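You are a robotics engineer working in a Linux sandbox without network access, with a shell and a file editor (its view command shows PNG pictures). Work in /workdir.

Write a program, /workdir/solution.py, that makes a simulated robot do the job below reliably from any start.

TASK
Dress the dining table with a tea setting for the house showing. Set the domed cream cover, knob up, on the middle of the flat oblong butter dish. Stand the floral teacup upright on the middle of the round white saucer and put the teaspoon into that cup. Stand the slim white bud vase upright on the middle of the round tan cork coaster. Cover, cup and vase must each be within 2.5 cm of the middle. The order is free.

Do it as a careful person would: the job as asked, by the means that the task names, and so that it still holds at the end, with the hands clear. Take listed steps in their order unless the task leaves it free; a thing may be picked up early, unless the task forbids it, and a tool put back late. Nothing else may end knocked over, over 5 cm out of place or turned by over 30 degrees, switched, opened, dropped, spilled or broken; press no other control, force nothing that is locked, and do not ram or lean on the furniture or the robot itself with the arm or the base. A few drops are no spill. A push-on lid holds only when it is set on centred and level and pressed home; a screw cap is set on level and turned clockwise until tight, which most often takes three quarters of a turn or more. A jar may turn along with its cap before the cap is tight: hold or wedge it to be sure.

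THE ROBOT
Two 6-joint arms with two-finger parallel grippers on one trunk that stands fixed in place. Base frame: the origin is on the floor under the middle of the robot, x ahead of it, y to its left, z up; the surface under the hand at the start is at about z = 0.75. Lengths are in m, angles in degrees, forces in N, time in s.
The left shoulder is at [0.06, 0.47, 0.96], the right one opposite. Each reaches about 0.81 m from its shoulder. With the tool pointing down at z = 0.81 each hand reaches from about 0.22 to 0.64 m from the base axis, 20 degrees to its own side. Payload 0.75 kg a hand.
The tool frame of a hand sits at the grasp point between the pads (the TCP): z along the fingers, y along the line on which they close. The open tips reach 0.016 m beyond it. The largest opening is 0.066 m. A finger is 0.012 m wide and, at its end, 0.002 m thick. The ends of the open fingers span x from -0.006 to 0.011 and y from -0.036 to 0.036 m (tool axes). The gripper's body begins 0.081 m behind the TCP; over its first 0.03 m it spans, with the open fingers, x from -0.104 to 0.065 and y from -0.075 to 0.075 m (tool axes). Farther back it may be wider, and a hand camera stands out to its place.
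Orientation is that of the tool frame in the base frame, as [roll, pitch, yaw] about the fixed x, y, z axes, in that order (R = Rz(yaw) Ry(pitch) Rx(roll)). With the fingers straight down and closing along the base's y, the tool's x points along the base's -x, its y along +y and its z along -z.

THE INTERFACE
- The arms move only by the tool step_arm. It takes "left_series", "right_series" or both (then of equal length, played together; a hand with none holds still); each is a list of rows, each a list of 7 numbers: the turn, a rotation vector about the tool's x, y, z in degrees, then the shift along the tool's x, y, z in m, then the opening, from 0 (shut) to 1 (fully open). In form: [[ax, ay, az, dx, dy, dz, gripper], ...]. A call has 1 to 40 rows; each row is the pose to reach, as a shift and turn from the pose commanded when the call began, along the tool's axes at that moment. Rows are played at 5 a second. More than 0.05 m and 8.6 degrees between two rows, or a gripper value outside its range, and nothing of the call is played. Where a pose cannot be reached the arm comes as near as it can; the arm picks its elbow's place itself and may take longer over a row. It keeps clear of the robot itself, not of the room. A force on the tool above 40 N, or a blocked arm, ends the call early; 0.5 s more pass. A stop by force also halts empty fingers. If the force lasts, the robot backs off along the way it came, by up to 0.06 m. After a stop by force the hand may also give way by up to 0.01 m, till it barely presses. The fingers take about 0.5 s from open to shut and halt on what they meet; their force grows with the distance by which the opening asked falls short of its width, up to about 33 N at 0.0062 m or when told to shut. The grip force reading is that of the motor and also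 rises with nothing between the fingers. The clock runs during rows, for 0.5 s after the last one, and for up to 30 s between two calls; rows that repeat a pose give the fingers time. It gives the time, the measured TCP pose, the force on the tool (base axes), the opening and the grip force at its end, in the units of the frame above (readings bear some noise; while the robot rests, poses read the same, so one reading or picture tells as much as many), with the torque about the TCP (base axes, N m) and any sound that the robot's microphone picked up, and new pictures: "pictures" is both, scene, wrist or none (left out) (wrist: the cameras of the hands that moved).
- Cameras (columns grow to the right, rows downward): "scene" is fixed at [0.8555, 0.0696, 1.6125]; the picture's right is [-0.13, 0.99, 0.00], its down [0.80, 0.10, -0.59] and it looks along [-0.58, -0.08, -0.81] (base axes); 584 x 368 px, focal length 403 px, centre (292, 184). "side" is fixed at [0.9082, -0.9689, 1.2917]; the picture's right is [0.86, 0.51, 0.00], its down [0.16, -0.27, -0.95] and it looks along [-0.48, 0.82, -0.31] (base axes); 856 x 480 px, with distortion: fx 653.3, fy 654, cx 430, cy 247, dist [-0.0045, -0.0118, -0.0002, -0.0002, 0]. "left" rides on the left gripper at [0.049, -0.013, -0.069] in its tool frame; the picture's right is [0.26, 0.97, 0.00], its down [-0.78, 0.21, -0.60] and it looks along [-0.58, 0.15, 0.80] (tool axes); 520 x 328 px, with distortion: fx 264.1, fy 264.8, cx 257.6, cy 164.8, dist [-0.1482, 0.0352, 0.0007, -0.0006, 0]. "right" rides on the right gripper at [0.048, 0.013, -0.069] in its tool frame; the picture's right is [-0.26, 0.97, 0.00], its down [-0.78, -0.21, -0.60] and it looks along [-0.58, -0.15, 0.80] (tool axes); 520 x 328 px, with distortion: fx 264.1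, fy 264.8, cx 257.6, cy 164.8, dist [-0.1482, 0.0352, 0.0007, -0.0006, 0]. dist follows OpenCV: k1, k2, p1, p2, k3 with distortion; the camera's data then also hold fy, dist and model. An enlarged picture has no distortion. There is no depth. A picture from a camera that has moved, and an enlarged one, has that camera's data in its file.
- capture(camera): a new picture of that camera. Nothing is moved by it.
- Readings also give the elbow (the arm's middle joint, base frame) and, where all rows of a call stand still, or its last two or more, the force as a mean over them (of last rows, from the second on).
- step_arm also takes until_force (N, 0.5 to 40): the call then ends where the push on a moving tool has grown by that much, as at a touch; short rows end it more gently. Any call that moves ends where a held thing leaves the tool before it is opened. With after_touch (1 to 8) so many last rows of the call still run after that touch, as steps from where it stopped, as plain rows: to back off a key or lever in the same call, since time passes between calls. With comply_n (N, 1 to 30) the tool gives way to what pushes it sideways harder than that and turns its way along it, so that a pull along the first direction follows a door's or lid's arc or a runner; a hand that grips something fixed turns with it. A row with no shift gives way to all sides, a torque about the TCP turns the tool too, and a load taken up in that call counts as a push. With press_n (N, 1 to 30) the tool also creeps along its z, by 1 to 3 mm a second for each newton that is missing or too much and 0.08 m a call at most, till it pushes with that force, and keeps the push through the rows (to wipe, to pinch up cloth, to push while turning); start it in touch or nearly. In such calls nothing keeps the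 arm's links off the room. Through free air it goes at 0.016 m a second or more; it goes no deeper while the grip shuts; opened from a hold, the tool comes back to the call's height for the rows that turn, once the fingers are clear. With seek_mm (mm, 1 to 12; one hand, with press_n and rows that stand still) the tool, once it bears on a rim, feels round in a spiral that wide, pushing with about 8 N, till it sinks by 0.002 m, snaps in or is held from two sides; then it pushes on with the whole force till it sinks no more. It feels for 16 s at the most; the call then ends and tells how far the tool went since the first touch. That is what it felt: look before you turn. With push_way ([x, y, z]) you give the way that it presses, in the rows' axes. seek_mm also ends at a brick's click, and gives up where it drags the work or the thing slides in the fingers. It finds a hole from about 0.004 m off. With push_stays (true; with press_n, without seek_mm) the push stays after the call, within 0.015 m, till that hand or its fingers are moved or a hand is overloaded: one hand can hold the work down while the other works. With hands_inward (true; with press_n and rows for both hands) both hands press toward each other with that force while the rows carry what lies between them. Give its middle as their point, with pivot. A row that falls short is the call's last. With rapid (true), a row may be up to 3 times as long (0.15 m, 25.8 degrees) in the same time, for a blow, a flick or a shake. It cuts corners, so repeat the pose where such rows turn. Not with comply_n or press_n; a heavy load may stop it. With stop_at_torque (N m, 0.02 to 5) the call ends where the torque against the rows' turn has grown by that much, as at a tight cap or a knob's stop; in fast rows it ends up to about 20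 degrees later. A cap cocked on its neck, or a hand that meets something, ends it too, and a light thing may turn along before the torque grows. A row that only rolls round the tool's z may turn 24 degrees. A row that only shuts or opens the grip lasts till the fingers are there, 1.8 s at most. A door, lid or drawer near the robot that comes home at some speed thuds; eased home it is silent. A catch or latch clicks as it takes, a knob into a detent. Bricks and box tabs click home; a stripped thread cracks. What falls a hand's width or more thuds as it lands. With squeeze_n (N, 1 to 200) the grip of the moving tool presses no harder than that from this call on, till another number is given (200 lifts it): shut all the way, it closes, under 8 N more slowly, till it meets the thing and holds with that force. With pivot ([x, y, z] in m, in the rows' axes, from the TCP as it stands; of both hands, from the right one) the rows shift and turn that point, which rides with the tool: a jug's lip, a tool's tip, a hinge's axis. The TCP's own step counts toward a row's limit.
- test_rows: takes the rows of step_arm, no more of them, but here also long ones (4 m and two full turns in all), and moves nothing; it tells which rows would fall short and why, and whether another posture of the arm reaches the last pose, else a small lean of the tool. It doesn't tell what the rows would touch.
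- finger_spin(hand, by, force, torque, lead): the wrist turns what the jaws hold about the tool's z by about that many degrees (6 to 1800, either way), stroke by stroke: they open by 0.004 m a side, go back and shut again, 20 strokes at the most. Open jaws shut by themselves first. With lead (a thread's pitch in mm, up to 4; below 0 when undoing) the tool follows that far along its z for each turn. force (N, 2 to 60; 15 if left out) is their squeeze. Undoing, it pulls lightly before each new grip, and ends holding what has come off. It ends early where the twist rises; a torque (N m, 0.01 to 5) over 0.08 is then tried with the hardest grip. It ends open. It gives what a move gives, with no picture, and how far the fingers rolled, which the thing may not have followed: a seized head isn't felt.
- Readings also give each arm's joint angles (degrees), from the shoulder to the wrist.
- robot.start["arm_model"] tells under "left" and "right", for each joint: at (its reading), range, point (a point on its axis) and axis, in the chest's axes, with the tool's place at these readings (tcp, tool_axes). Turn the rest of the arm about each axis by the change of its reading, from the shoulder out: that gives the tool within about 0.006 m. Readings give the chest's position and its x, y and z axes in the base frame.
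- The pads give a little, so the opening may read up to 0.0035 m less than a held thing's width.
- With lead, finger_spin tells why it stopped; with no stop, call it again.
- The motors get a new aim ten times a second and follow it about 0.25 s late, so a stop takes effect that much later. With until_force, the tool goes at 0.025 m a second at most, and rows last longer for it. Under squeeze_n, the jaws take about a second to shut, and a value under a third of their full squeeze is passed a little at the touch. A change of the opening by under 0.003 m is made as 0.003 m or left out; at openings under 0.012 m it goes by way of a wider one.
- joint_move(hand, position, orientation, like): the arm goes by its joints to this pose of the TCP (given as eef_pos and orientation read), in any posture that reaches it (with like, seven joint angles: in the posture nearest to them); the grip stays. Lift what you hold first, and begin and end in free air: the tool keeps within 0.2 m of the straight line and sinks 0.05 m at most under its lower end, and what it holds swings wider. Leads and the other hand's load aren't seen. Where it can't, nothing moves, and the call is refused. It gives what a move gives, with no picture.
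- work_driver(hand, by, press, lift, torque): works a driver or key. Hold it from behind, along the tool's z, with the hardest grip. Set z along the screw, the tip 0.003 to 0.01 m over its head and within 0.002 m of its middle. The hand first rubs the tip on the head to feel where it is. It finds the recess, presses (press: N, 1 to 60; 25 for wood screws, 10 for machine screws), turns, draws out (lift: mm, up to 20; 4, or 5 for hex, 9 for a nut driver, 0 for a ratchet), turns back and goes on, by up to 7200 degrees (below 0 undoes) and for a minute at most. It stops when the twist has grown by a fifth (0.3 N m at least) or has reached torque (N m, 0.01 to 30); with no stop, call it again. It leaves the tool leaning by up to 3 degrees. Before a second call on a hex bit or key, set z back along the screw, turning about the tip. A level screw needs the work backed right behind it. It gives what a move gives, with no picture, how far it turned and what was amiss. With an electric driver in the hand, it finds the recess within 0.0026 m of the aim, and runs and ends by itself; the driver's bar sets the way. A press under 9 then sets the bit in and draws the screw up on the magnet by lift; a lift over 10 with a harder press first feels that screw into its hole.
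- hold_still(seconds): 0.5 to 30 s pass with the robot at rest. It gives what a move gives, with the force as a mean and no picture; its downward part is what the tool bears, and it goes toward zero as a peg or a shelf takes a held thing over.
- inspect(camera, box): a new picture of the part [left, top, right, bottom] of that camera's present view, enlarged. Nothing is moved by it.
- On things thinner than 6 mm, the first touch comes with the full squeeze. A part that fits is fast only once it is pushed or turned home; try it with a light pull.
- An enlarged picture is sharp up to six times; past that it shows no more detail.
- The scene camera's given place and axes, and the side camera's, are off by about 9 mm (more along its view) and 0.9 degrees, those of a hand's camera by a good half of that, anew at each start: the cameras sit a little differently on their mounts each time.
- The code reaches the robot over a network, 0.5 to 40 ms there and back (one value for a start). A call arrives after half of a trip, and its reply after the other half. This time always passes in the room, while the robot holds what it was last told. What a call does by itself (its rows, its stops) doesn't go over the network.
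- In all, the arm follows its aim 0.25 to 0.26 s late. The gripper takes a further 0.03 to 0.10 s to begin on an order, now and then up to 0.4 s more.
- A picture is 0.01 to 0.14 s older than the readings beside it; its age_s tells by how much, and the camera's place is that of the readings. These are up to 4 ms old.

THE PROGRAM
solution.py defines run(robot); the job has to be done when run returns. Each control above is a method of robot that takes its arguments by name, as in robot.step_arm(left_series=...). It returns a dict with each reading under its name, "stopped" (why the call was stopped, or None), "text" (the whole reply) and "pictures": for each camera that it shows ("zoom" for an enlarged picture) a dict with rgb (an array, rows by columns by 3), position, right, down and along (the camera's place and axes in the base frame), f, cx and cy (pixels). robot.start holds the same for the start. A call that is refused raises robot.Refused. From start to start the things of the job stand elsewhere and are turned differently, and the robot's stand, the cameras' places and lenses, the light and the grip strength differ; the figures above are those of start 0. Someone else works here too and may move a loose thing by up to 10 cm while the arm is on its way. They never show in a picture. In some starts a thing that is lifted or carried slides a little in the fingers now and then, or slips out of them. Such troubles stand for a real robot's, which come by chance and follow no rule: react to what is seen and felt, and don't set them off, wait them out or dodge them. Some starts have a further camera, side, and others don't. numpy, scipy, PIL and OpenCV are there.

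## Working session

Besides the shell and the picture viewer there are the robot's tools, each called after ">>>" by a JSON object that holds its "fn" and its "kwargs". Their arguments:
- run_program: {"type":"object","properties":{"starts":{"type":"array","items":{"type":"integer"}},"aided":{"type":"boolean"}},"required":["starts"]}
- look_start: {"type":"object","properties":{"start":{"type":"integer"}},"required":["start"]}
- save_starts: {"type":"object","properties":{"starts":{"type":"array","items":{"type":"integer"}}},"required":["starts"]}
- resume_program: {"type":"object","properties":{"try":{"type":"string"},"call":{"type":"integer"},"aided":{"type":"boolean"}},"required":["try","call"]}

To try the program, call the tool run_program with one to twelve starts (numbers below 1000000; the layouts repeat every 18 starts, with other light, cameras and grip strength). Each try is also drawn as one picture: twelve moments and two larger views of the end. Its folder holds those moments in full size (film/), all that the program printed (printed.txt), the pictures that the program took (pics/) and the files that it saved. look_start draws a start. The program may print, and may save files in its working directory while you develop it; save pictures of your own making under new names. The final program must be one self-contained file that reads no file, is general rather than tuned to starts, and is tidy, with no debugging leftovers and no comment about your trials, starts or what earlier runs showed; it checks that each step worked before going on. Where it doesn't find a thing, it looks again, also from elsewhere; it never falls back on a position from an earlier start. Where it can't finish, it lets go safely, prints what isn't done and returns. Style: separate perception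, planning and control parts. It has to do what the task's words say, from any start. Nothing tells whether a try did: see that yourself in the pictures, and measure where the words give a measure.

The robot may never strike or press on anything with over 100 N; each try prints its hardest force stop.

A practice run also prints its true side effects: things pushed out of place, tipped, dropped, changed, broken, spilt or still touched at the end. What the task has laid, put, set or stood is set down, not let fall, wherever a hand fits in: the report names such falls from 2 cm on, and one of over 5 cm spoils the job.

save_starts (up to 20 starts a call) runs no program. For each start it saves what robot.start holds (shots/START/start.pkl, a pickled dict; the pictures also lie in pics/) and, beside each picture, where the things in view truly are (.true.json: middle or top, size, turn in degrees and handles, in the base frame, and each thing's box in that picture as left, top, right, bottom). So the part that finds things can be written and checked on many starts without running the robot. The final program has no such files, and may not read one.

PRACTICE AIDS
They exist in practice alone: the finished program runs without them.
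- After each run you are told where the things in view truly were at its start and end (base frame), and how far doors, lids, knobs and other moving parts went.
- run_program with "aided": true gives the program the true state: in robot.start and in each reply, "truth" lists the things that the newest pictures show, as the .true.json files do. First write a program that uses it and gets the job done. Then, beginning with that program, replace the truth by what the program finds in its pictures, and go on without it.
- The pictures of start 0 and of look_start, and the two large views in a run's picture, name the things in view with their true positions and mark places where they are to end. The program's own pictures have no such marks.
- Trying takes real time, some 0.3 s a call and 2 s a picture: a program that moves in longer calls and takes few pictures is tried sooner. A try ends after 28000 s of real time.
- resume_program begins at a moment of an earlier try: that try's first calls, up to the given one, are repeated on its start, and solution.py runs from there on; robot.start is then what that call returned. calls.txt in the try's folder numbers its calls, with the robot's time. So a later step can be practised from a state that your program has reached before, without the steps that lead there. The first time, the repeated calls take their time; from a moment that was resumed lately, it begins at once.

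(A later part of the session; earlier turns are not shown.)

```bash
cd /workdir && cat src/50_task.py
```

```text
# ======================================================================================
# The task
# ======================================================================================

STEPS = {"cover": "set the cover on the butter dish", "cup": "stand the cup on the saucer",
         "spoon": "put the spoon into the cup", "vase": "stand the vase on the coaster"}
ROUNDS = 20              # of looking at the table and moving one thing
CARRY_TRIES = 4


def disturbed(before, now):
    """Whether any thing has gone, or is so far from where it was that a plan no longer holds."""
    changes = [difference(now[name], before[name]) for name in before if name in now]
    return len(changes) < len(before) or any(length(change[:3]) > 0.015 or length(change[3:]) > 0.25
                                             for change in changes)


def withdraw(hand, place):
    """Rise clear of the things with empty fingers, and go to a place over them."""
    if hand.opening == 0:
        hand.open(min(hand.width + 0.03, FULL_OPENING))
    if bottom(gripper(hand.pose, hand.width)) < HOVER_Z - 0.02:
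        near = within_reach(hand, backed_off(hand.pose, NEAR))
        hand.go(line(hand.pose, near) + line(near, hover_over(hand, hand.pose)), 0.6)
    if length(difference(place, hand.pose)[:3]) > 0.05 or hand.opening < FULL_OPENING:
        hand.opening = FULL_OPENING
        hand.swing(place)


def look_around(scene, wanted, number):
    """Survey the table from one pair of viewpoints; the first is changed for one over a thing that was dropped."""
    for hand in scene.hands.values():
        withdraw(hand, viewpoint(hand, number))
    spots = [scene.dropped[name] for name in wanted if name in scene.dropped]
    if spots and number == 0:
        hand = scene.hands["left" if spots[0][1, 3] > 0 else "right"]
        withdraw(hand, viewpoint_over(hand, spots[0]))
    scene.survey()


def touch_down(hand, tool, poses):
    """Lower the fingertips to what lies under the tool pose; once more if friction has held them back."""
    room = min(room_below(tool, opening, poses) for opening in (0.01, hand.opening))
    floor = shifted(tool, -np.clip(room, 0, 0.012) * UP)
    for depth in (0.0035, 0.007):
        hand.go(line(hand.pose, shifted(floor, -depth * UP)), 0.1, touching=True)
        if hand.pose[2, 3] < floor[2, 3] + 0.002:
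            break


def pick_up(scene, hand, name, grasp):
    """Close in on a thing, looking at each stage, and grip it."""
    planned = dict(scene.poses)

    def target():
        if not scene.look(hand, name):
            scene.refute(name)
        if disturbed(planned, scene.poses):
            raise Setback(f"the table has changed on the way to the {name}")
        return scene.poses[name] @ grasp

    hand.tried.append(planned[name] @ grasp)
    hand.part = part_of(name, grasp)
    hand.opening = opening_for(hand.part, planned[name] @ grasp, planned)
    hand.swing(hover_over(hand, planned[name] @ grasp))
    hand.reach(backed_off(target(), NEAR), 0.6, 0.003)
    flat = SHAPES[name].flat
    hand.reach(shifted(target(), 0.006 * flat * UP), 0.3)
    tool = target()
    hand.reach(shifted(tool, 0.004 * flat * UP), 0.2)
    if flat:
        touch_down(hand, tool, scene.poses)
    hand.shut()
    if not hand.has_hold():
        raise Setback(f"the fingers missed the {name}")
    scene.picked_up(hand, name)
    hand.forget(0.5)


def lift(scene, hand):
    name, pose = hand.held, hand.pose @ hand.grip
    height = least_height(name, pose, scene.poses)
    height += floor_under(carry(pose, SHAPES[name].corners), scene.poses).max() - TABLE_Z
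    if lowest(name, pose) < TABLE_Z + height - 0.005:
        sideways = way_out(name, pose, scene.poses)
        if sideways.any():
            hand.go(line(hand.pose, shifted(hand.pose, sideways + 0.005 * UP)), 0.2, touching=True)
        hand.reach(raised(hand, hand.pose, name, hand.grip, height), 0.3, 0.008)


def check_hold(scene, hand, point=None):
    if not (hand.has_hold() and scene.look(hand, hand.held, point)):
        raise Setback(f"the {hand.held} is not in the fingers as it was")


def bring(scene, hand, intended):
    """Carry the held thing till it is just over its seat, or over a stopover; gives that goal."""
    name, planned, planner = hand.held, dict(scene.poses), Planner(scene)
    goal = planner.goal_of_held(hand, intended)
    if goal is None:
        raise Setback(f"there is no way to carry the {name}")

    def checked(goal):
        check_hold(scene, hand, goal[:3, 3])
        if disturbed(planned, scene.poses):
            raise Setback(f"the table has changed on the way with the {name}")
        if is_stopover(name, goal):
            return goal
        return min(seats(name, scene.poses), key=lambda seat: length(difference(seat, goal)))

    hand.go(planner.safest_path(hand, goal), 0.6)
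    goal = checked(goal)
    hand.reach(shifted(goal, 0.015 * UP) @ inverse(hand.grip), 0.3, 0.002)
    return checked(goal)


def set_down(scene, hand, goal):
    """Lower the held thing till it rests at the goal, let go and see where it is."""
    name = hand.held
    hand.reach(shifted(goal, 0.004 * UP) @ inverse(hand.grip), 0.2)
    hand.go(line(hand.pose, shifted(goal, -0.002 * UP) @ inverse(hand.grip)), 0.1, touching=True)
    let_go(scene, hand)
    scene.look(hand, name, goal[:3, 3])


def let_go(scene, hand):
    opening = opening_for(hand.part, hand.pose, scene.poses)
    scene.released(hand)
    hand.open(opening)
    hand.forget(0.5)


def put_back(scene, hand):
    """Take the held thing to where it came from, and set it down as it hangs."""
    name = hand.held
    hand.go(Planner(scene).safest_path(hand, scene.last_seen[name]), 0.6)
    corners = carry(hand.pose @ hand.grip, SHAPES[name].corners)
    drop = (corners[:, 2] - floor_under(corners, scene.poses)).min() + 0.002
    hand.go(line(hand.pose, shifted(hand.pose, -drop * UP)), 0.2, touching=True)


def deliver(scene, hand, intended):
    """Set the held thing down at its goal or, failing that, where it came from. The hand ends empty."""
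    for attempt in range(CARRY_TRIES + 1):
        try:
            if attempt:
                hand.shut()
            if not hand.has_hold():
                print(f"the {hand.held} has slipped from the fingers")
                scene.lost(hand)
            elif attempt < CARRY_TRIES:
                lift(scene, hand)
                check_hold(scene, hand)
                set_down(scene, hand, bring(scene, hand, intended))
            else:
                put_back(scene, hand)
        except Setback as setback:
            print(setback)
        if not hand.held:
            return
    let_go(scene, hand)


def run(robot):
    hands = {side: Hand(robot, side) for side in HANDS}
    scene = Scene(robot, hands)
    agenda, fruitless = Agenda(scene), 0
    for rounds_left in range(ROUNDS, -1, -1):
        try:
            look_around(scene, agenda.open_steps(), fruitless)
            if not agenda.open_steps() or fruitless == len(VIEWPOINTS) or not rounds_left:
                break
            step = agenda.advance() or (agenda.make_room() if fruitless else None)
            fruitless = 0 if step else fruitless + 1
            if step:
                name, hand, grasp, goal = step
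                for other in hands.values():
                    withdraw(other, viewpoint(other))
                pick_up(scene, hand, name, grasp)
                deliver(scene, hand, goal)
        except Setback as setback:
            print(setback)
    for name, step in STEPS.items():
        print(("done: " if is_done(name, scene.poses) else "NOT done: ") + step)
```

```bash
cd /workdir && cat src/35_planning.py
```

```text
# ======================================================================================
# Planning
# ======================================================================================

# How far the fingers open on the way in and out; "bowl" is that of the spoon.
OPENINGS = {"cover": 0.052, "vase": 0.066, "cup": 0.036, "spoon": 0.032, "bowl": 0.044}
# Things are carried low, so that one that slips comes to no harm, yet so that it would drop clear of the fingers.
CARRY_HEIGHTS = {"cover": 0.025, "vase": 0.04, "cup": 0.03, "spoon": 0.02}  # of the lowest point over the table
RISES = (0, 0.012, 0.025, 0.045, 0.075, 0.11, 0.15)                         # by which they may pass over others
OVER_CUP = 0.095
HOVER_Z = TABLE_Z + 0.185              # a hand whose lowest point is here passes over everything
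MARGINS = (0.025, 0.012)               # kept from other things; the first that gives a plan is taken
# Settings of the planner, tried in this order.
EASY = ((15, 15, False), (7, 15, False), (7, 12, False))
EFFORTS = EASY + ((7, 7, False), (7, 7, True), (3, 3, True))
TOLERANCE = 0.018                      # from the middle: what the task allows, less the error of the measurement
NEAR = 0.055                           # the length of the last, straight part of the way to a grasp
# Where the left hand looks from (x, y, z, azimuth); the right one mirrors it. They wait at the first.
VIEWPOINTS = [(0.30, 0.46, 1.08, -72), (0.28, 0.20, 1.08, -15), (0.50, 0.30, 1.08, -90), (0.30, 0.40, 1.08, -20)]


def tool_at(point, depth, azimuth, tilt, roll=0):
    """A tool that leans from the vertical and has the point between its pads, at the depth along its z."""
    rotation = turn("yxz", (180 - tilt, roll, azimuth))
    return frame(point - rotation @ (PAD_X, 0, depth), rotation)


def rim_grasp(bearing, side, tilt):
    """One finger in the cup and one outside, leaning so that the inner one lies along the wall."""
    return tool_at(turn("z", bearing) @ (0.0412, 0, 0.046), 0.014, bearing + 90 * side, tilt, 10 * side)


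def spoon_grasps(point, tilts, rolls):
    """The fingertips on either side of a point of the spoon and a little below it, whichever face is up."""
    grasps = []
    for rest, azimuth, tilt, roll in itertools.product(RESTS["spoon"], (0, 180), tilts, rolls):
        x, y, z = carry(rest, point)
        tips = (x, y, max(z - 0.007, 0.005 * np.sin(np.radians(abs(tilt)))))
        grasps.append(inverse(rest) @ tool_at(tips, TIP_Z, azimuth, tilt, roll))
    return grasps


def axis_grasps(height, tilts):
    return [tool_at((0, 0, height), 0.005, azimuth, tilt) for azimuth in range(0, 360, 15) for tilt in tilts]


# Tool poses in the frame of each thing. The awkward ones are for things that have fallen or lie far out.
GRASPS = {
    "cover": axis_grasps(0.067, (0, 15, 30, 40, 50, 57)),
    "vase": axis_grasps(0.126, (0, 15, 30, 45, 60)),
    "cup": [rim_grasp(bearing, side, tilt)
            for bearing in range(60, 301, 15) for side in (1, -1) for tilt in (-15, 0, 15, 30)],
    "spoon": spoon_grasps((-0.030, 0, 0.004), range(-30, 41, 10), [0]),
}
AWKWARD_GRASPS = {
    "cover": [],
    "vase": axis_grasps(0.065, (-135, -115, -90, -65, 50, 65, 90, 115, 135)),
    "cup": [rim_grasp(bearing, side, 42) for bearing in range(60, 301, 15) for side in (1, -1)],
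    "spoon": spoon_grasps((-0.030, 0, 0.004), range(-45, 46, 15), (-25, -13, 0, 13, 25)) +
             spoon_grasps((-0.052, 0, 0.001), (-25, 0, 25), (-15, 0, 15)) +
             spoon_grasps((0.046, 0, 0.008), (-30, -15, 0, 15, 30), (-10, 0, 10)),
}


def part_of(name, grasp):
    """What the fingers take with this grasp."""
    return "bowl" if name == "spoon" and grasp[0, 3] > 0.025 else name


def seats(name, poses):
    """The poses in which a thing is where the task wants it; a handle counts a little toward its middle."""
    base = poses[BASES[name]]
    if name == "spoon":
        return np.array([base @ spoon_in_cup(azimuth, roll) for azimuth in range(0, 360, 15) for roll in (0, 180)])
    yaws = yaw_of(base) + np.arange(0, 360, SHAPES[name].period if name == "cover" else 15)
    return np.array([standing(*base[:2, 3], yaw, TABLE_Z + FLOORS[BASES[name]]) @ frame(-0.25 * SHAPES[name].middle)
                     for yaw in yaws])


def is_stopover(name, goal):
    """Seats lie higher than the bare table."""
    return lowest(name, goal) < TABLE_Z + 0.003


def backed_off(tool, distance):
    """The tool drawn back, halfway between its own axis and straight up."""
    way = UP - tool[:3, 2]
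    return shifted(tool, distance * way / length(way))


def within_reach(hand, tool):
    """The pose, drawn toward the shoulder at its height if it is too far for the arm."""
    for _ in range(12):
        if hand.joints_for(tool)[0][2] > np.radians(32) and hand.arm.spare_reach(tool) > 0:
            break
        inward = -hand.arm.wrist_offset(tool) * (1, 1, 0)
        tool = shifted(tool, 0.008 * inward / length(inward))
    return tool


def bottom(bodies):
    return min(carry(pose, solid.corners)[:, 2].min() for solid, pose in bodies)


def room_below(tool, opening, poses):
    """How far the fingers are over the table, or over a flat thing."""
    points = np.vstack([carry(tool @ finger, FINGER_TIP.skin) for finger in finger_poses(opening)])
    return (points[:, 2] - floor_under(points, poses, 0.003)).min()


def clears_shelf(hand, tool):
    """The robot keeps its hands off its own shelf, going by their readings."""
    if tool[0, 3] > 0.42:
        return True
    reading = hand.arm.tool(hand.joints_for(tool)[0])
    return all(solid.gap(carry(inverse(pose), SHELF)) > 0.004 for solid, pose in gripper(reading, 0.03))


def opening_for(part, tool, poses):
    """How far the fingers open for a grasp; less for the spoon's stem where it lies close to a rim."""
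    cramped = part == "spoon" and room_below(tool, OPENINGS[part], poses) < -0.003
    return 0.018 if cramped else OPENINGS[part]


def way_out(name, pose, poses):
    """The shift along the table that frees a thing which may reach under the rim of the dish or the saucer."""
    points, shift = carry(pose, SHAPES[name].corners), np.zeros(3)
    for base in [base for base in ("dish", "saucer") if base in poses and SHAPES[name].flat]:
        depths = inset(points, carry(poses[base], SHAPES[base].corners))
        if -0.006 < depths.max() < 0.02:
            away = (points[depths.argmax()] - poses[base][:3, 3]) * (1, 1, 0)
            shift += (depths.max() + 0.008) * away / length(away)
    return shift


def hover_over(hand, tool):
    """A pose over everything, from which the hand's camera has the grasp in view."""
    near = backed_off(tool, NEAR)
    rise = max(0.0, HOVER_Z - bottom(gripper(near, FULL_OPENING)))
    way = -tool[:3, 2] * (1, 1, 0) + max(-tool[2, 2], 0.7) * UP
    return within_reach(hand, shifted(near, rise * way / way[2]))


def viewpoint(hand, number=0):
    x, y, z, azimuth = VIEWPOINTS[number % len(VIEWPOINTS)]
    mirror = 1 if hand.side == "left" else -1
    return tool_at((x, mirror * y, z), 0, mirror * azimuth, 5)


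def viewpoint_over(hand, spot):
    """A pose over everything, from which the hand's camera sees all that lies around a spot."""
    x, y, _ = spot[:3, 3] - hand.arm.shoulder
    azimuth = np.degrees(np.arctan2(y, x))
    return within_reach(hand, tool_at(carry(standing(*spot[:2, 3], azimuth), (-0.11, 0, 0.25)), 0, azimuth, 5))


def raised(hand, tool, name, grip, height):
    return within_reach(hand, shifted(tool, (TABLE_Z + height - lowest(name, tool @ grip)) * UP))


def least_height(name, pose, poses):
    """The height at which a thing is carried here if nothing is in its way; a spoon comes out of the cup."""
    over_cup = name == "spoon" and "cup" in poses and length((carry(pose, SPOON_BOWL) - poses["cup"][:3, 3])[:2]) < 0.04
    return OVER_CUP if over_cup else CARRY_HEIGHTS[name]


def strain(hand, tools, reserve):
    """How awkward the tool poses are; infinite where the arm has less than the reserve, in degrees, left.

    A nearly straight elbow counts most: there the joints' friction reads as a force that stops the arm.
    """
    joints, within = hand.joints_for(tools)
    _, elevation, bend, roll, pitch, twist = np.moveaxis(np.degrees(joints), -1, 0)
    tilt = np.degrees(np.arccos(np.clip(-tools[..., 2, 2], -1, 1)))
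    cost = (tilt / 35) ** 2 + (np.maximum(50 - bend, 0) / 13) ** 2 + (np.maximum(35 - pitch, 0) / 12) ** 2
    cost += (np.maximum(38 - bend, 0) / 3) ** 2 + (roll / 100) ** 2 + (twist / 150) ** 4
    spare = (joints > JOINT_LOW + np.radians(reserve) * np.array([1, 0.3, 2, 1, 0.5, 1])).all(-1)
    return np.where(within & spare & (joints < JOINT_HIGH - np.radians(reserve)).all(-1), cost, np.inf)


def repeats(hand, tools):
    """How often the hand has already tried to grasp at about these tool poses."""
    return sum((length(tools[:, :3, 3] - tried[:3, 3]) < 0.015) &
               (np.sum(tools[:, :3, :3] * tried[:3, :3], (1, 2)) > 1 + 2 * np.cos(np.radians(20)))
               for tried in hand.tried)


class Room:
    """The things that a hand and its load must keep clear of."""

    def __init__(self, poses, without=()):
        self.points = np.vstack([np.zeros((0, 3))] + [carry(pose, SHAPES[name].skin)
                                                      for name, pose in poses.items() if name not in without])

    def clears(self, bodies, margin):
        return all(solid.gap(carry(inverse(pose), self.points), margin) >= margin for solid, pose in bodies)


class Planner:
    """Plans among the things as they rest now, or as they would if some were moved.

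    take_reserve, put_reserve: the degrees that the joints keep from their limits at either end of a transfer.
    awkward: whether the awkward grasps may be used, and things other than the spoon be carried high.
    """

    def __init__(self, scene, take_reserve=2, put_reserve=2, awkward=True, moved=None):
        self.scene, self.take_reserve, self.put_reserve, self.awkward = scene, take_reserve, put_reserve, awkward
        self.poses = {**scene.poses, **(moved or {})}

    def room_around(self, name):
        """A thing that has gone missing may well be where it was."""
        return Room({**self.scene.unseen, **self.poses}, [name, *riders(name, self.poses)])

    def hand_fits(self, hand, name, pose, grasp, margin):
        """Whether the open hand can come to and go from a grasp of the thing at this pose."""
        others = Room({**self.poses, **placed(name, pose, riders(name, self.poses))}, [name, *FLOORS])
        itself, tool = Room({name: pose}), pose @ grasp
        near = backed_off(tool, NEAR)
        tools = [tool, backed_off(tool, NEAR / 2), near] + line(near, hover_over(hand, tool))[1::2]
        joints, within = hand.joints_for(tools)
        if not within.all() or abs(np.diff(joints, axis=0)).max() > 0.6:
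            return False
        opening = opening_for(part_of(name, grasp), tool, self.poses)
        if room_below(tool, opening, self.poses) < -0.003 or not others.clears(fingers(tool, 0), 0.3 * margin):
            return False
        for step, at in zip(tools, joints):
            body = [(solid, step) for solid in HAND_BODY + [HAND_CAMERA]] + [(ARM_LINK, hand.arm.links(at)[1])]
            if not (bottom(body) > TABLE_Z + 0.025 and others.clears(body, margin) and itself.clears(body, 0.007)
                    and others.clears(fingers(step, opening), 0.3 * margin) and clears_shelf(hand, step)):
                return False
        return True

    def free_height(self, hand, name, grip, tool, room, margin):
        """The least height at which the hand can hold the thing over this place."""
        rises = RISES if self.awkward or name == "spoon" else RISES[:4]
        for height in least_height(name, tool @ grip, self.poses) + np.array(rises):
            there = raised(hand, tool, name, grip, height)
            if room.clears(bodies_of(name, there @ grip) + gripper(there, 0.03), margin) and clears_shelf(hand, there):
                return height
        return np.inf

    def carry_paths(self, hand, name, grip, start, end, margin):
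        """Paths of the tool that carry a thing from start to just over end, rising only where they must."""
        def reachable(tools):
            joints, within = hand.joints_for(tools)
            return within.all() and abs(np.diff(joints, axis=0)).max() < 0.6

        room = self.room_around(name)
        sideways = np.cross(UP, end[:3, 3] - start[:3, 3]) / max(apart(start, end), 1e-6)
        for bow, turns in itertools.product((0, 0.05, -0.05, 0.1, -0.1), (0, 1, -1)):
            course = [start] + line(start, end, turns)
            steps = np.arange(len(course))
            course = [shifted(tool, bow * sideways * np.sin(np.pi * step / steps[-1]))
                      for step, tool in zip(steps, course)]
            if not reachable([raised(hand, tool, name, grip, 0.06) for tool in course]):
                continue
            needs = np.array([self.free_height(hand, name, grip, tool, room,
                                               min(margin, 0.004 + 0.15 * min(apart(tool, start), apart(tool, end))))
                              for tool in course])
            needs[-1] = max(needs[-1], lowest(name, end @ grip) - TABLE_Z + 0.025)
            if np.isfinite(needs).all():
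                heights = (needs - 0.015 * np.maximum(abs(steps[:, None] - steps) - 1, 0)).max(1)
                path = [raised(hand, tool, name, grip, height) for tool, height in zip(course, heights)]
                path = line(start, path[0]) + path[1:]
                if reachable(path):
                    yield path

    def risk(self, hand, path):
        """A stretched arm may stop; a slip does more harm from high up, onto a dish or near the table's edge."""
        name, total = hand.held, 0.6 * np.maximum(np.radians(42) - hand.joints_for(path)[0][:, 2], 0).sum()
        for pose in path @ hand.grip:
            corners = carry(pose, SHAPES[name].corners)
            height = corners[:, 2].min() - TABLE_Z
            total += height + 2 * max(0.0, height - 0.05) + 2 * (floor_under(corners, self.poses).max() - TABLE_Z)
            total += max(0.0, 0.05 - inset(carry(pose, SHAPES[name].weight), self.scene.table_points))
        return total

    def safest_path(self, hand, goal):
        """The path with the least risk that takes the held thing to just over the goal, else one over everything."""
        name, grip, end = hand.held, hand.grip, goal @ inverse(hand.grip)
        options = [(weight * self.risk(hand, path), path) for margin, weight in zip(MARGINS, (1, 1.25))
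                   for path in self.carry_paths(hand, name, grip, hand.pose, end, margin)]
        if options:
            return min(options, key=lambda option: option[0])[1]
        first, last = (raised(hand, tool, name, grip, HOVER_Z - TABLE_Z) for tool in (hand.pose, end))
        return line(hand.pose, first) + line(first, last)

    def transfer(self, name, start, goals, grasps):
        """The easiest way to take a thing from start to one of the goals: hand, grasp and goal.

        grasps maps each hand to the grasps that it may use. start is None for a thing that is held.
        """
        options, tall = [], Room(self.poses, [name, *riders(name, self.poses), *FLOORS, BASES[name]])
        goals = goals[[tall.clears(bodies_of(name, goal), 0.003) for goal in goals]]
        for hand, choice in grasps.items():
            costs = strain(hand, goals[:, None] @ choice, self.put_reserve)
            if start is not None:
                costs = costs + strain(hand, start @ choice, self.take_reserve) + 1.5 * repeats(hand, start @ choice)
            facing = (hand.pose if start is None else start @ choice)[..., :3, 1]
            costs = costs + 0.2 * (1 - np.sum((goals[:, None] @ choice)[..., :3, 1] * facing, -1))
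            options += [(costs[goal, grasp], hand, grasp, goal) for goal, grasp in np.argwhere(np.isfinite(costs))]
        options.sort(key=lambda option: option[0])
        for margin, worse_by in zip(MARGINS, (2, 10 if self.awkward else 4)):
            takes, paths_tried = {}, 0
            for _, hand, index, goal in [option for option in options if option[0] < options[0][0] + worse_by]:
                grasp, goal = grasps[hand][index], goals[goal]
                if (hand, index) not in takes:
                    takes[hand, index] = start is None or self.hand_fits(hand, name, start, grasp, margin)
                if takes[hand, index] and self.hand_fits(hand, name, goal, grasp, margin):
                    tool = hand.pose if start is None else start @ grasp
                    if any(self.carry_paths(hand, name, inverse(grasp), tool, goal @ grasp, margin)):
                        return hand, grasp, goal
                    paths_tried += 1
                    if paths_tried > 5:
                        break
        return None

    def all_grasps(self, name):
        grasps = np.array(GRASPS[name] + AWKWARD_GRASPS[name] * self.awkward)
        return {hand: grasps for hand in self.scene.hands.values()}

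    def possible_grasps(self, name):
        """The grasps with which each hand can take the thing where it rests."""
        pose = self.poses[name]
        reachable = {hand: choice[np.isfinite(strain(hand, pose @ choice, self.take_reserve))]
                     for hand, choice in self.all_grasps(name).items()}
        return {hand: choice[[self.hand_fits(hand, name, pose, grasp, MARGINS[-1]) for grasp in choice]]
                for hand, choice in reachable.items()}

    def has_room(self, name, place, margin):
        """Whether the thing, with all that is under and over it, is clear of the others."""
        return (inset(self.room_around(name).points, carry(place, SHAPES[name].skin)) < -margin).all()

    def places(self, name, pose):
        """Poses all over the table: the right way up and, if the thing is not, also as it lies."""
        spots = grid(np.arange(0.2, 0.8, 0.025), np.arange(-0.5, 0.5, 0.025))
        spots = spots[inset(spots, self.scene.table_points) > 0.6 * SHAPES[name].radius]
        turns = [(yaw, RESTS[name][0]) for yaw in range(0, SHAPES[name].period or 1, 30)]
        turns += [(yaw, rest) for yaw in range(0, 360, 30) for rest in RESTS[name][1:] if tilt_of(pose) > 45]
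        return np.reshape([standing(x, y, yaw) @ rest for x, y in spots for yaw, rest in turns], (-1, 4, 4))

    def stopovers(self, name, start, grasps, places):
        """Those of the places that are free and from which a hand can take the thing to its seat, the best first."""
        def costs(hand, choice, at_other_end):
            useful = np.isfinite(at_other_end)
            both = strain(hand, places[:, None] @ choice[useful], self.put_reserve) + at_other_end[useful]
            return both.min(1, initial=np.inf)

        goals, any_grasp = seats(name, self.poses), self.all_grasps(name)
        there = [costs(hand, choice, np.zeros(1) if start is None else strain(hand, start @ choice, self.take_reserve))
                 for hand, choice in grasps.items()]
        onward = [costs(hand, choice, strain(hand, goals[:, None] @ choice, self.put_reserve).min(0))
                  for hand, choice in any_grasp.items()]
        total = np.min(there, 0) + np.min(onward, 0)
        order = [index for index in np.argsort(total) if np.isfinite(total[index])]
        for margin in MARGINS:
            free = (places[index] for index in order if self.has_room(name, places[index], margin))
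            for place in itertools.islice(free, 0, 30, 3):
                if self.transfer(name, place, goals, any_grasp):
                    yield place

    def to_stopover(self, name, start, grasps, places):
        legs = (self.transfer(name, start, place[None], grasps)
                for place in self.stopovers(name, start, grasps, places))
        return next(filter(None, legs), None)

    def plan(self, name):
        """A transfer of a resting thing to its seat, or else to a stopover."""
        start = self.poses[name]
        return (self.transfer(name, start, seats(name, self.poses), self.all_grasps(name)) or
                self.to_stopover(name, start, self.possible_grasps(name), self.places(name, start)))

    def goal_of_held(self, hand, intended):
        """Where the held thing is to go: to the stopover that was intended, if it was one and is still free."""
        name, grasps = hand.held, {hand: inverse(hand.grip)[None]}
        stopover = is_stopover(name, intended) and self.has_room(name, intended, 0.005)
        leg = self.transfer(name, None, intended[None], grasps) if stopover else None
        if not leg and BASES[name] in self.poses:
            leg = (self.transfer(name, None, seats(name, self.poses), grasps) or
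                   self.to_stopover(name, None, grasps, self.places(name, hand.pose @ hand.grip)))
        return leg[2] if leg else None

    def aside(self, name, spot, distance):
        """A transfer that takes a thing at least this far from a spot."""
        places = self.places(name, self.poses[name])
        places = places[length(places[:, :2, 3] - spot[:2, 3]) > distance]
        return self.to_stopover(name, self.poses[name], self.possible_grasps(name), places)


def is_done(name, poses):
    if name not in poses or BASES[name] not in poses:
        return False
    pose, base = poses[name], poses[BASES[name]]
    if name == "spoon":
        return in_cup(pose, poses)
    askew = name == "cover" and abs(wrapped(yaw_of(pose) - yaw_of(base), 180)) > 15
    off = max(apart(pose, base), apart(pose @ frame(SHAPES[name].middle), base))
    return off < TOLERANCE and tilt_of(pose) < 8 and not askew


class Agenda:
    """Chooses the next step: a thing with the hand, grasp and goal for it."""

    def __init__(self, scene):
        self.scene, self.order = scene, list(BASES)
        self.tries, self.rooms_made = dict.fromkeys(BASES, 0), dict.fromkeys(BASES, 0)

    def open_steps(self):
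        return [name for name in self.order if not is_done(name, self.scene.poses)]

    def advance(self):
        """A step that brings a thing to its place, or nearer to it.

        Things that were often tried wait, as does the spoon for the cup, and so do hard steps: they may get easier.
        """
        def rank(trial):
            name, effort = trial
            waits = 2 if name == "spoon" and "cup" in names else effort not in EASY
            return self.tries[name] // 3, 0 if self.rooms_made[name] else waits

        names = [name for name in self.open_steps() if {name, BASES[name]} <= set(self.scene.poses)]
        for name, effort in sorted(itertools.product(names, EFFORTS), key=rank):
            plan = Planner(self.scene, *effort).plan(name)
            if plan:
                self.tries[name] += 1
                return name, *plan
        return None

    def make_room(self):
        """A step that takes away what blocks a thing, or may hide one that was dropped. That thing then goes first."""
        poses, dropped = self.scene.poses, self.scene.dropped
        for name in self.open_steps():
            spot = poses.get(name, dropped.get(name))
            if spot is None or BASES[name] not in poses or self.rooms_made[name] >= (2 if name in poses else 1):
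                continue
            near = [other for other in BASES if other in poses and BASES[other] in poses and other != name
                    and not SHAPES[other].flat and apart(poses[other], spot) < SHAPES[other].radius + 0.1]
            near.sort(key=lambda other: apart(poses[other], spot))
            for other, effort, distance in itertools.product(near, (EFFORTS[0], EFFORTS[-1]), (0.2, 0.14)):
                plan = Planner(self.scene, *effort).aside(other, spot, distance)
                if plan and (name not in poses or Planner(self.scene, *EFFORTS[-1], moved={other: plan[2]}).plan(name)):
                    self.order.sort(key=lambda first: first != name)
                    self.tries[name], self.rooms_made[name] = 0, self.rooms_made[name] + 1
                    return other, *plan
        return None
```

```bash
cd /workdir && cat src/00_head.py src/10_shapes.py
```

```text
"""Lay a tea setting: cover on the butter dish, cup on the saucer, spoon in the cup, vase on the coaster.

Perception  fits the outlines of simple solid models to the edges in the pictures. The same fit
            gives the poses of the things, of the fixed cameras and of the hands, whose readings
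            are some degrees off.
Planning    chooses hand, grasp and path from the arms' kinematics and the room that is free, with
            a stop on the table where no single hand reaches both ends.
Control     steers the soft arms by their readings, corrected by what the hand cameras see.
The task    looks before each step, checks it afterwards and repeats what did not work.
"""
import itertools

import cv2
import numpy as np
from scipy.spatial import ConvexHull
from scipy.spatial.transform import Rotation

TABLE_Z = 0.75
HANDS = ("left", "right")
UP = np.array([0.0, 0.0, 1.0])


# ======================================================================================
# Geometry
# ======================================================================================

def frame(position=(0, 0, 0), rotation=None):
    pose = np.eye(4)
    pose[:3, 3] = position
    if rotation is not None:
        pose[:3, :3] = rotation
    return pose


def turn(axes, degrees):
    """Rotation matrix of turns about the fixed axes, in the order given."""
    return Rotation.from_euler(axes, degrees, degrees=True).as_matrix()


def standing(x, y, yaw=0.0, z=TABLE_Z):
    return frame((x, y, z), turn("z", yaw))


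def inverse(pose):
    return frame(-pose[:3, :3].T @ pose[:3, 3], pose[:3, :3].T)


def carry(pose, points):
    return np.asarray(points) @ pose[:3, :3].T + pose[:3, 3]


def shifted(pose, shift):
    return frame(pose[:3, 3] + shift, pose[:3, :3])


def nudged(pose, twist):
    """The pose after a shift and a turn about its own origin, both in base axes."""
    return frame(pose[:3, 3] + twist[:3], cv2.Rodrigues(np.asarray(twist[3:], float))[0] @ pose[:3, :3])


def difference(pose, origin):
    """The twist for which nudged(origin, twist) is the pose."""
    rotvec = Rotation.from_matrix(pose[:3, :3] @ origin[:3, :3].T).as_rotvec()
    return np.concatenate([pose[:3, 3] - origin[:3, 3], rotvec])


def line(start, end, extra_turns=0):
    """Poses along the straight way after start up to end; what is upright at both stays upright."""
    spin = np.radians(yaw_of(end @ inverse(start))) + 2 * np.pi * extra_turns
    rest = difference(nudged(end, [0, 0, 0, 0, 0, -spin]), start)
    count = int(max(length(rest[:3]) / 0.015, (length(rest[3:]) + abs(spin)) / 0.1)) + 1
    return [nudged(nudged(start, share * rest), [0, 0, 0, 0, 0, share * spin])
            for share in np.arange(1, count + 1) / count]


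def yaw_of(pose):
    return np.degrees(np.arctan2(pose[1, 0], pose[0, 0]))


def tilt_of(pose):
    return np.degrees(np.arccos(np.clip(pose[2, 2], -1, 1)))


def wrapped(angle, period=360.0):
    return (angle + period / 2) % period - period / 2


def length(vectors):
    return np.linalg.norm(vectors, axis=-1)


def spread(shift, degrees):
    """Standard deviations of a twist; each part is one number or one for each axis."""
    return np.concatenate([np.ones(3) * shift, np.ones(3) * np.radians(degrees)])


def inset(points, corners):
    """How far the points lie inside the convex hull of the corners, seen from above."""
    sides = ConvexHull(corners[:, :2]).equations
    return -(points[..., :2] @ sides[:, :2].T + sides[:, 2]).max(-1)


def grid(*ranges):
    return np.array(list(itertools.product(*ranges)), float)


def around(reach, step):
    """Evenly spaced numbers from -reach to reach, with zero among them."""
    count = int(round(reach / step))
    return np.arange(-count, count + 1) * step
# ======================================================================================
# Models of the things and of the robot (sizes in mm)
# ======================================================================================

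class Solid:
    """The convex hull of some points."""

    def __init__(self, millimetres):
        hull = ConvexHull(np.asarray(millimetres, float) / 1000)
        self.corners = hull.points[hull.vertices]
        self.planes = np.unique(hull.equations.round(5), axis=0)
        self.centre = (self.corners.min(0) + self.corners.max(0)) / 2
        self.radius = length(self.corners - self.centre).max()
        self.edges = hull.points[hull.simplices[:, [0, 1, 1, 2, 2, 0]].reshape(-1, 2)]

    def gap(self, points, limit=0.05):
        """The least distance to the points, up to the limit; negative if one is inside."""
        near = points[length(points - self.centre) < self.radius + limit]
        if not len(near):
            return limit
        return min(limit, (near @ self.planes[:, :3].T + self.planes[:, 3]).max(1).min())

    def hides(self, eye, points, margin):
        """For each point, whether the solid, grown by the margin, lies between it and the eye."""
        rays, hidden = points - eye, np.zeros(len(points), bool)
        near = length(np.cross(rays, self.centre - eye)) < (self.radius + margin) * length(rays)
        if near.any():
            outside = self.planes[:, :3] @ eye + self.planes[:, 3] - margin
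            slope = rays[near] @ self.planes[:, :3].T
            crossing = -outside / np.where(abs(slope) < 1e-9, 1e-9, slope)
            enter = np.where(slope < 0, crossing, 0).max(1)
            hidden[near] = enter < np.where(slope < 0, 1, np.minimum(crossing, 1)).min(1)
        return hidden


class Vessel(Solid):
    """A round solid that is open at the top."""

    def hides(self, eye, points, margin):
        height, mouth = self.corners[:, 2].max(), length(self.corners[:, :2]).max()
        share = (eye[2] - height) / np.maximum(eye[2] - points[:, 2:], 1e-6)
        through = length((eye + share * (points - eye))[:, :2]) < mouth - 2 * margin
        return super().hides(eye, points, margin) & ~(through & (length(points[:, :2]) < mouth))


def ring(z, half_x, half_y=None, corner=None):
    """A circle, or a rectangle with round corners, at height z."""
    half_y = half_x if half_y is None else half_y
    corner = half_y if corner is None else corner
    arcs = []
    for quarter, signs in enumerate([(1, 1), (-1, 1), (-1, -1), (1, -1)]):
        angles = np.radians(90 * quarter + np.linspace(0, 90, 9))
        middle = np.multiply(signs, (half_x - corner, half_y - corner))
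        arcs.append(middle + corner * np.c_[np.cos(angles), np.sin(angles)])
    return np.c_[np.vstack(arcs), np.full(36, z)]


def loft(*rings, kind=Solid):
    return kind(np.vstack([ring(*sizes) for sizes in rings]))


def chain(sections):
    """The solids between each cross-section and the next."""
    return [Solid(np.vstack(pair)) for pair in zip(sections, sections[1:])]


def box(xs, ys, zs):
    return Solid(grid(xs, ys, zs))


class Shape:
    """Convex solids that make up a thing; its origin is the middle of its foot.

    rims:   rings that show as edges from above: the mouth, and a dark floor that is seen through it.
    period: the turn about z after which it looks the same; 0 if it is round.
    tone:   "white", "tan" or "dark or shiny".
    weight: its centre of mass.
    """

    def __init__(self, solids, rims=(), period=360, tone="white", weight=(0, 0, 0)):
        self.solids, self.period, self.tone, self.weight = solids, period, tone, np.divide(weight, 1000)
        self.rims = [points / 1000 for points in rims]
        self.corners = np.vstack([solid.corners for solid in solids])
        self.height = self.corners[:, 2].max()
        self.radius = length(self.corners[:, :2]).max()
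        self.inner = abs(self.corners[:, 1]).max()
        self.middle = (self.corners.min(0) + self.corners.max(0)) / 2 * (1, 1, 0)
        self.flat = self.height < 0.02
        edges = np.vstack([solid.edges for solid in solids])
        points = np.vstack([edges[:, 0] + t * (edges[:, 1] - edges[:, 0]) for t in np.linspace(0, 1, 20)])
        self.skin = points[np.unique(np.round(points / 0.007), axis=0, return_index=True)[1]]
        if period == 180:   # an oblong thing is given the room for square corners
            low, high = self.corners.min(0), self.corners.max(0)
            self.skin = np.vstack([self.skin, grid((low[0], high[0]), (low[1], high[1]), [low[2]])])


def cup_shape():
    ball = grid(*[(-1, 0, 1)] * 3)
    ball *= 3.4 / np.maximum(length(ball), 1)[:, None]
    handle = [(42, 55), (57.6, 58.3), (65.3, 53.7), (68, 41.6), (53.4, 25), (36, 19.7)]
    body = [loft((0, 23.2), (7, 23.2)), loft((7, 23.2), (15, 34.6), (38.3, 42.2), (66, 44.3), kind=Vessel)]
    return Shape(body + chain([ball + (x, 0, z) for x, z in handle]), [ring(66, 44.3), ring(4, 19.5)],
                 weight=(4, 0, 30))


def spoon_shape():
    """The bowl is at +x."""
    stem = [(-70, 1.8, 1.8), (-66, 3.7, 1.3), (-50, 4.2, 0.7), (-20, 2.6, 6.1), (18, 1.6, 12.5), (26, 2.4, 11.5)]
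    sections = [grid([x], (-half, half), (z - 1.1, z + 1.1)) for x, half, z in stem]
    cos, sin = np.cos(np.radians(np.arange(0, 360, 15))), np.sin(np.radians(np.arange(0, 360, 15)))
    bowl = [np.c_[47 + 23 * size * cos, 13.9 * size * sin * (1 - 0.07 * cos), np.full(24, z)]
            for size, z in ((1, 9.5), (0.7, 3.8), (0.3, 0))]
    return Shape(chain(sections) + [Solid(np.vstack(bowl))], tone="dark or shiny", weight=(22, 0, 7))


# In the order of the search: a thing with a plain outline comes after those that may be mistaken for it.
SHAPES = {
    "dish": Shape([loft((13, 94.7, 59, 30.5), (15, 94.7, 59, 30.5))], period=180),
    "saucer": Shape([loft((12.3, 71.4), (15.6, 69))], period=0),
    "cover": Shape([loft((0, 75, 43, 17), (39.5, 72.8, 40.6, 17), (52.5, 63.7, 33, 13)),
                    loft((52, 6), (62, 5.5)),
                    loft((62, 5.5), (66, 11.5), (72, 10.5), (74.5, 6))], period=180, weight=(0, 0, 32)),
    "vase": Shape([loft((0, 22.3), (30, 30), (70, 27), (115, 13.6)),
                   loft((115, 13.6), (149, 16.5), (150, 15.5))], [ring(150, 12.8)], period=0, weight=(0, 0, 58)),
    "cup": cup_shape(),
    "coaster": Shape([loft((0, 49.6), (5, 49.6), (6, 47.7))], period=0, tone="tan"),
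    "spoon": spoon_shape(),
}

FLOORS = {"dish": 0.006, "saucer": 0.005, "coaster": 0.006}       # the heights at which they bear a thing
BRIMS = {"dish": 0.013, "saucer": 0.036, "coaster": 0.001}        # the widths of the slopes around these floors
BASES = {"cover": "dish", "cup": "saucer", "spoon": "cup", "vase": "coaster"}
SPOON_BOWL, SPOON_TIP = np.array([0.047, 0, 0.005]), np.array([0.070, 0, 0.009])

# The ways in which a thing can rest on the table, the proper one first.
RESTS = {name: [np.eye(4)] for name in SHAPES}
RESTS["vase"].append(frame((-0.06, 0, 0.032), turn("y", 94)))
RESTS["spoon"].append(frame((0, 0, 0.015), turn("xy", (180, 4.3))))

FULL_OPENING = 0.066
PAD_X = 0.003            # the middle of the pads, along the tool's x
TIP_Z = 0.016            # the ends of the fingers, along the tool's z
FINGER_TIP = Shape(chain([grid((-1.9, 7.9), (0, 2.3), [16]), grid((-20, 18), (5, 23.8), [-34])]),
                   tone="dark or shiny")
FINGER = FINGER_TIP.solids + chain([grid((-20, 18), (5, 23.8), [-34]), grid((-31, 29), (5, 31), [-54]),
                                    grid((-22, 22), (0, 31), [-81])])
HAND_BODY = [box((-32, 32), (-75, 75), (-81, -114)),
             box((-36, 30), (-27, 27), (-114, -215)),
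             box((-112, -36), (-24, 24), (-98, -158))]
HAND_CAMERA = box((32, 66), (-27, 27), (-64, -100))
ARM_LINK = box((-20, 325), (-35, 35), (-35, 35))
SHELF = grid((0.12, 0.16, 0.2), around(0.6, 0.01), [0.83])     # points over the shelf that bears the arms, in m


def spoon_in_cup(azimuth, roll, leaning=False):
    """The spoon in the cup's frame: just over floor and rim as it is let go, or leaning on them."""
    slope, height = (49, 0.007) if leaning else (45, 0.011)
    rotation = turn("xyz", (roll, slope, azimuth))
    return frame(turn("z", azimuth) @ (0.017, 0, height) - rotation @ SPOON_TIP, rotation)


def finger_poses(opening):
    """The two fingers in the tool frame."""
    return [frame((0, side * opening / 2, 0), np.diag([1.0, side, 1.0])) for side in (1, -1)]


def fingers(tool, opening):
    """The fingers as bodies, which are pairs of a solid and its pose."""
    return [(solid, tool @ pose) for pose in finger_poses(opening) for solid in FINGER]


def gripper(tool, opening):
    return fingers(tool, opening) + [(solid, tool) for solid in HAND_BODY + [HAND_CAMERA]]


def bodies_of(name, pose):
    return [(solid, pose) for solid in SHAPES[name].solids]


def lowest(name, pose):
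    return carry(pose, SHAPES[name].corners)[:, 2].min()


def floor_under(points, poses, margin=0.0):
    """The height of the table, or of a flat thing on it that is grown by the margin, under each point."""
    heights = np.full(len(points), TABLE_Z)
    for name in FLOORS:
        if name in poses and length(points[:, :2] - poses[name][:2, 3]).min() < SHAPES[name].radius + margin:
            depth = inset(points, carry(poses[name], SHAPES[name].corners))
            heights += (depth > -margin) * np.interp(depth, (0, BRIMS[name]), (SHAPES[name].height, FLOORS[name]))
    return heights
```

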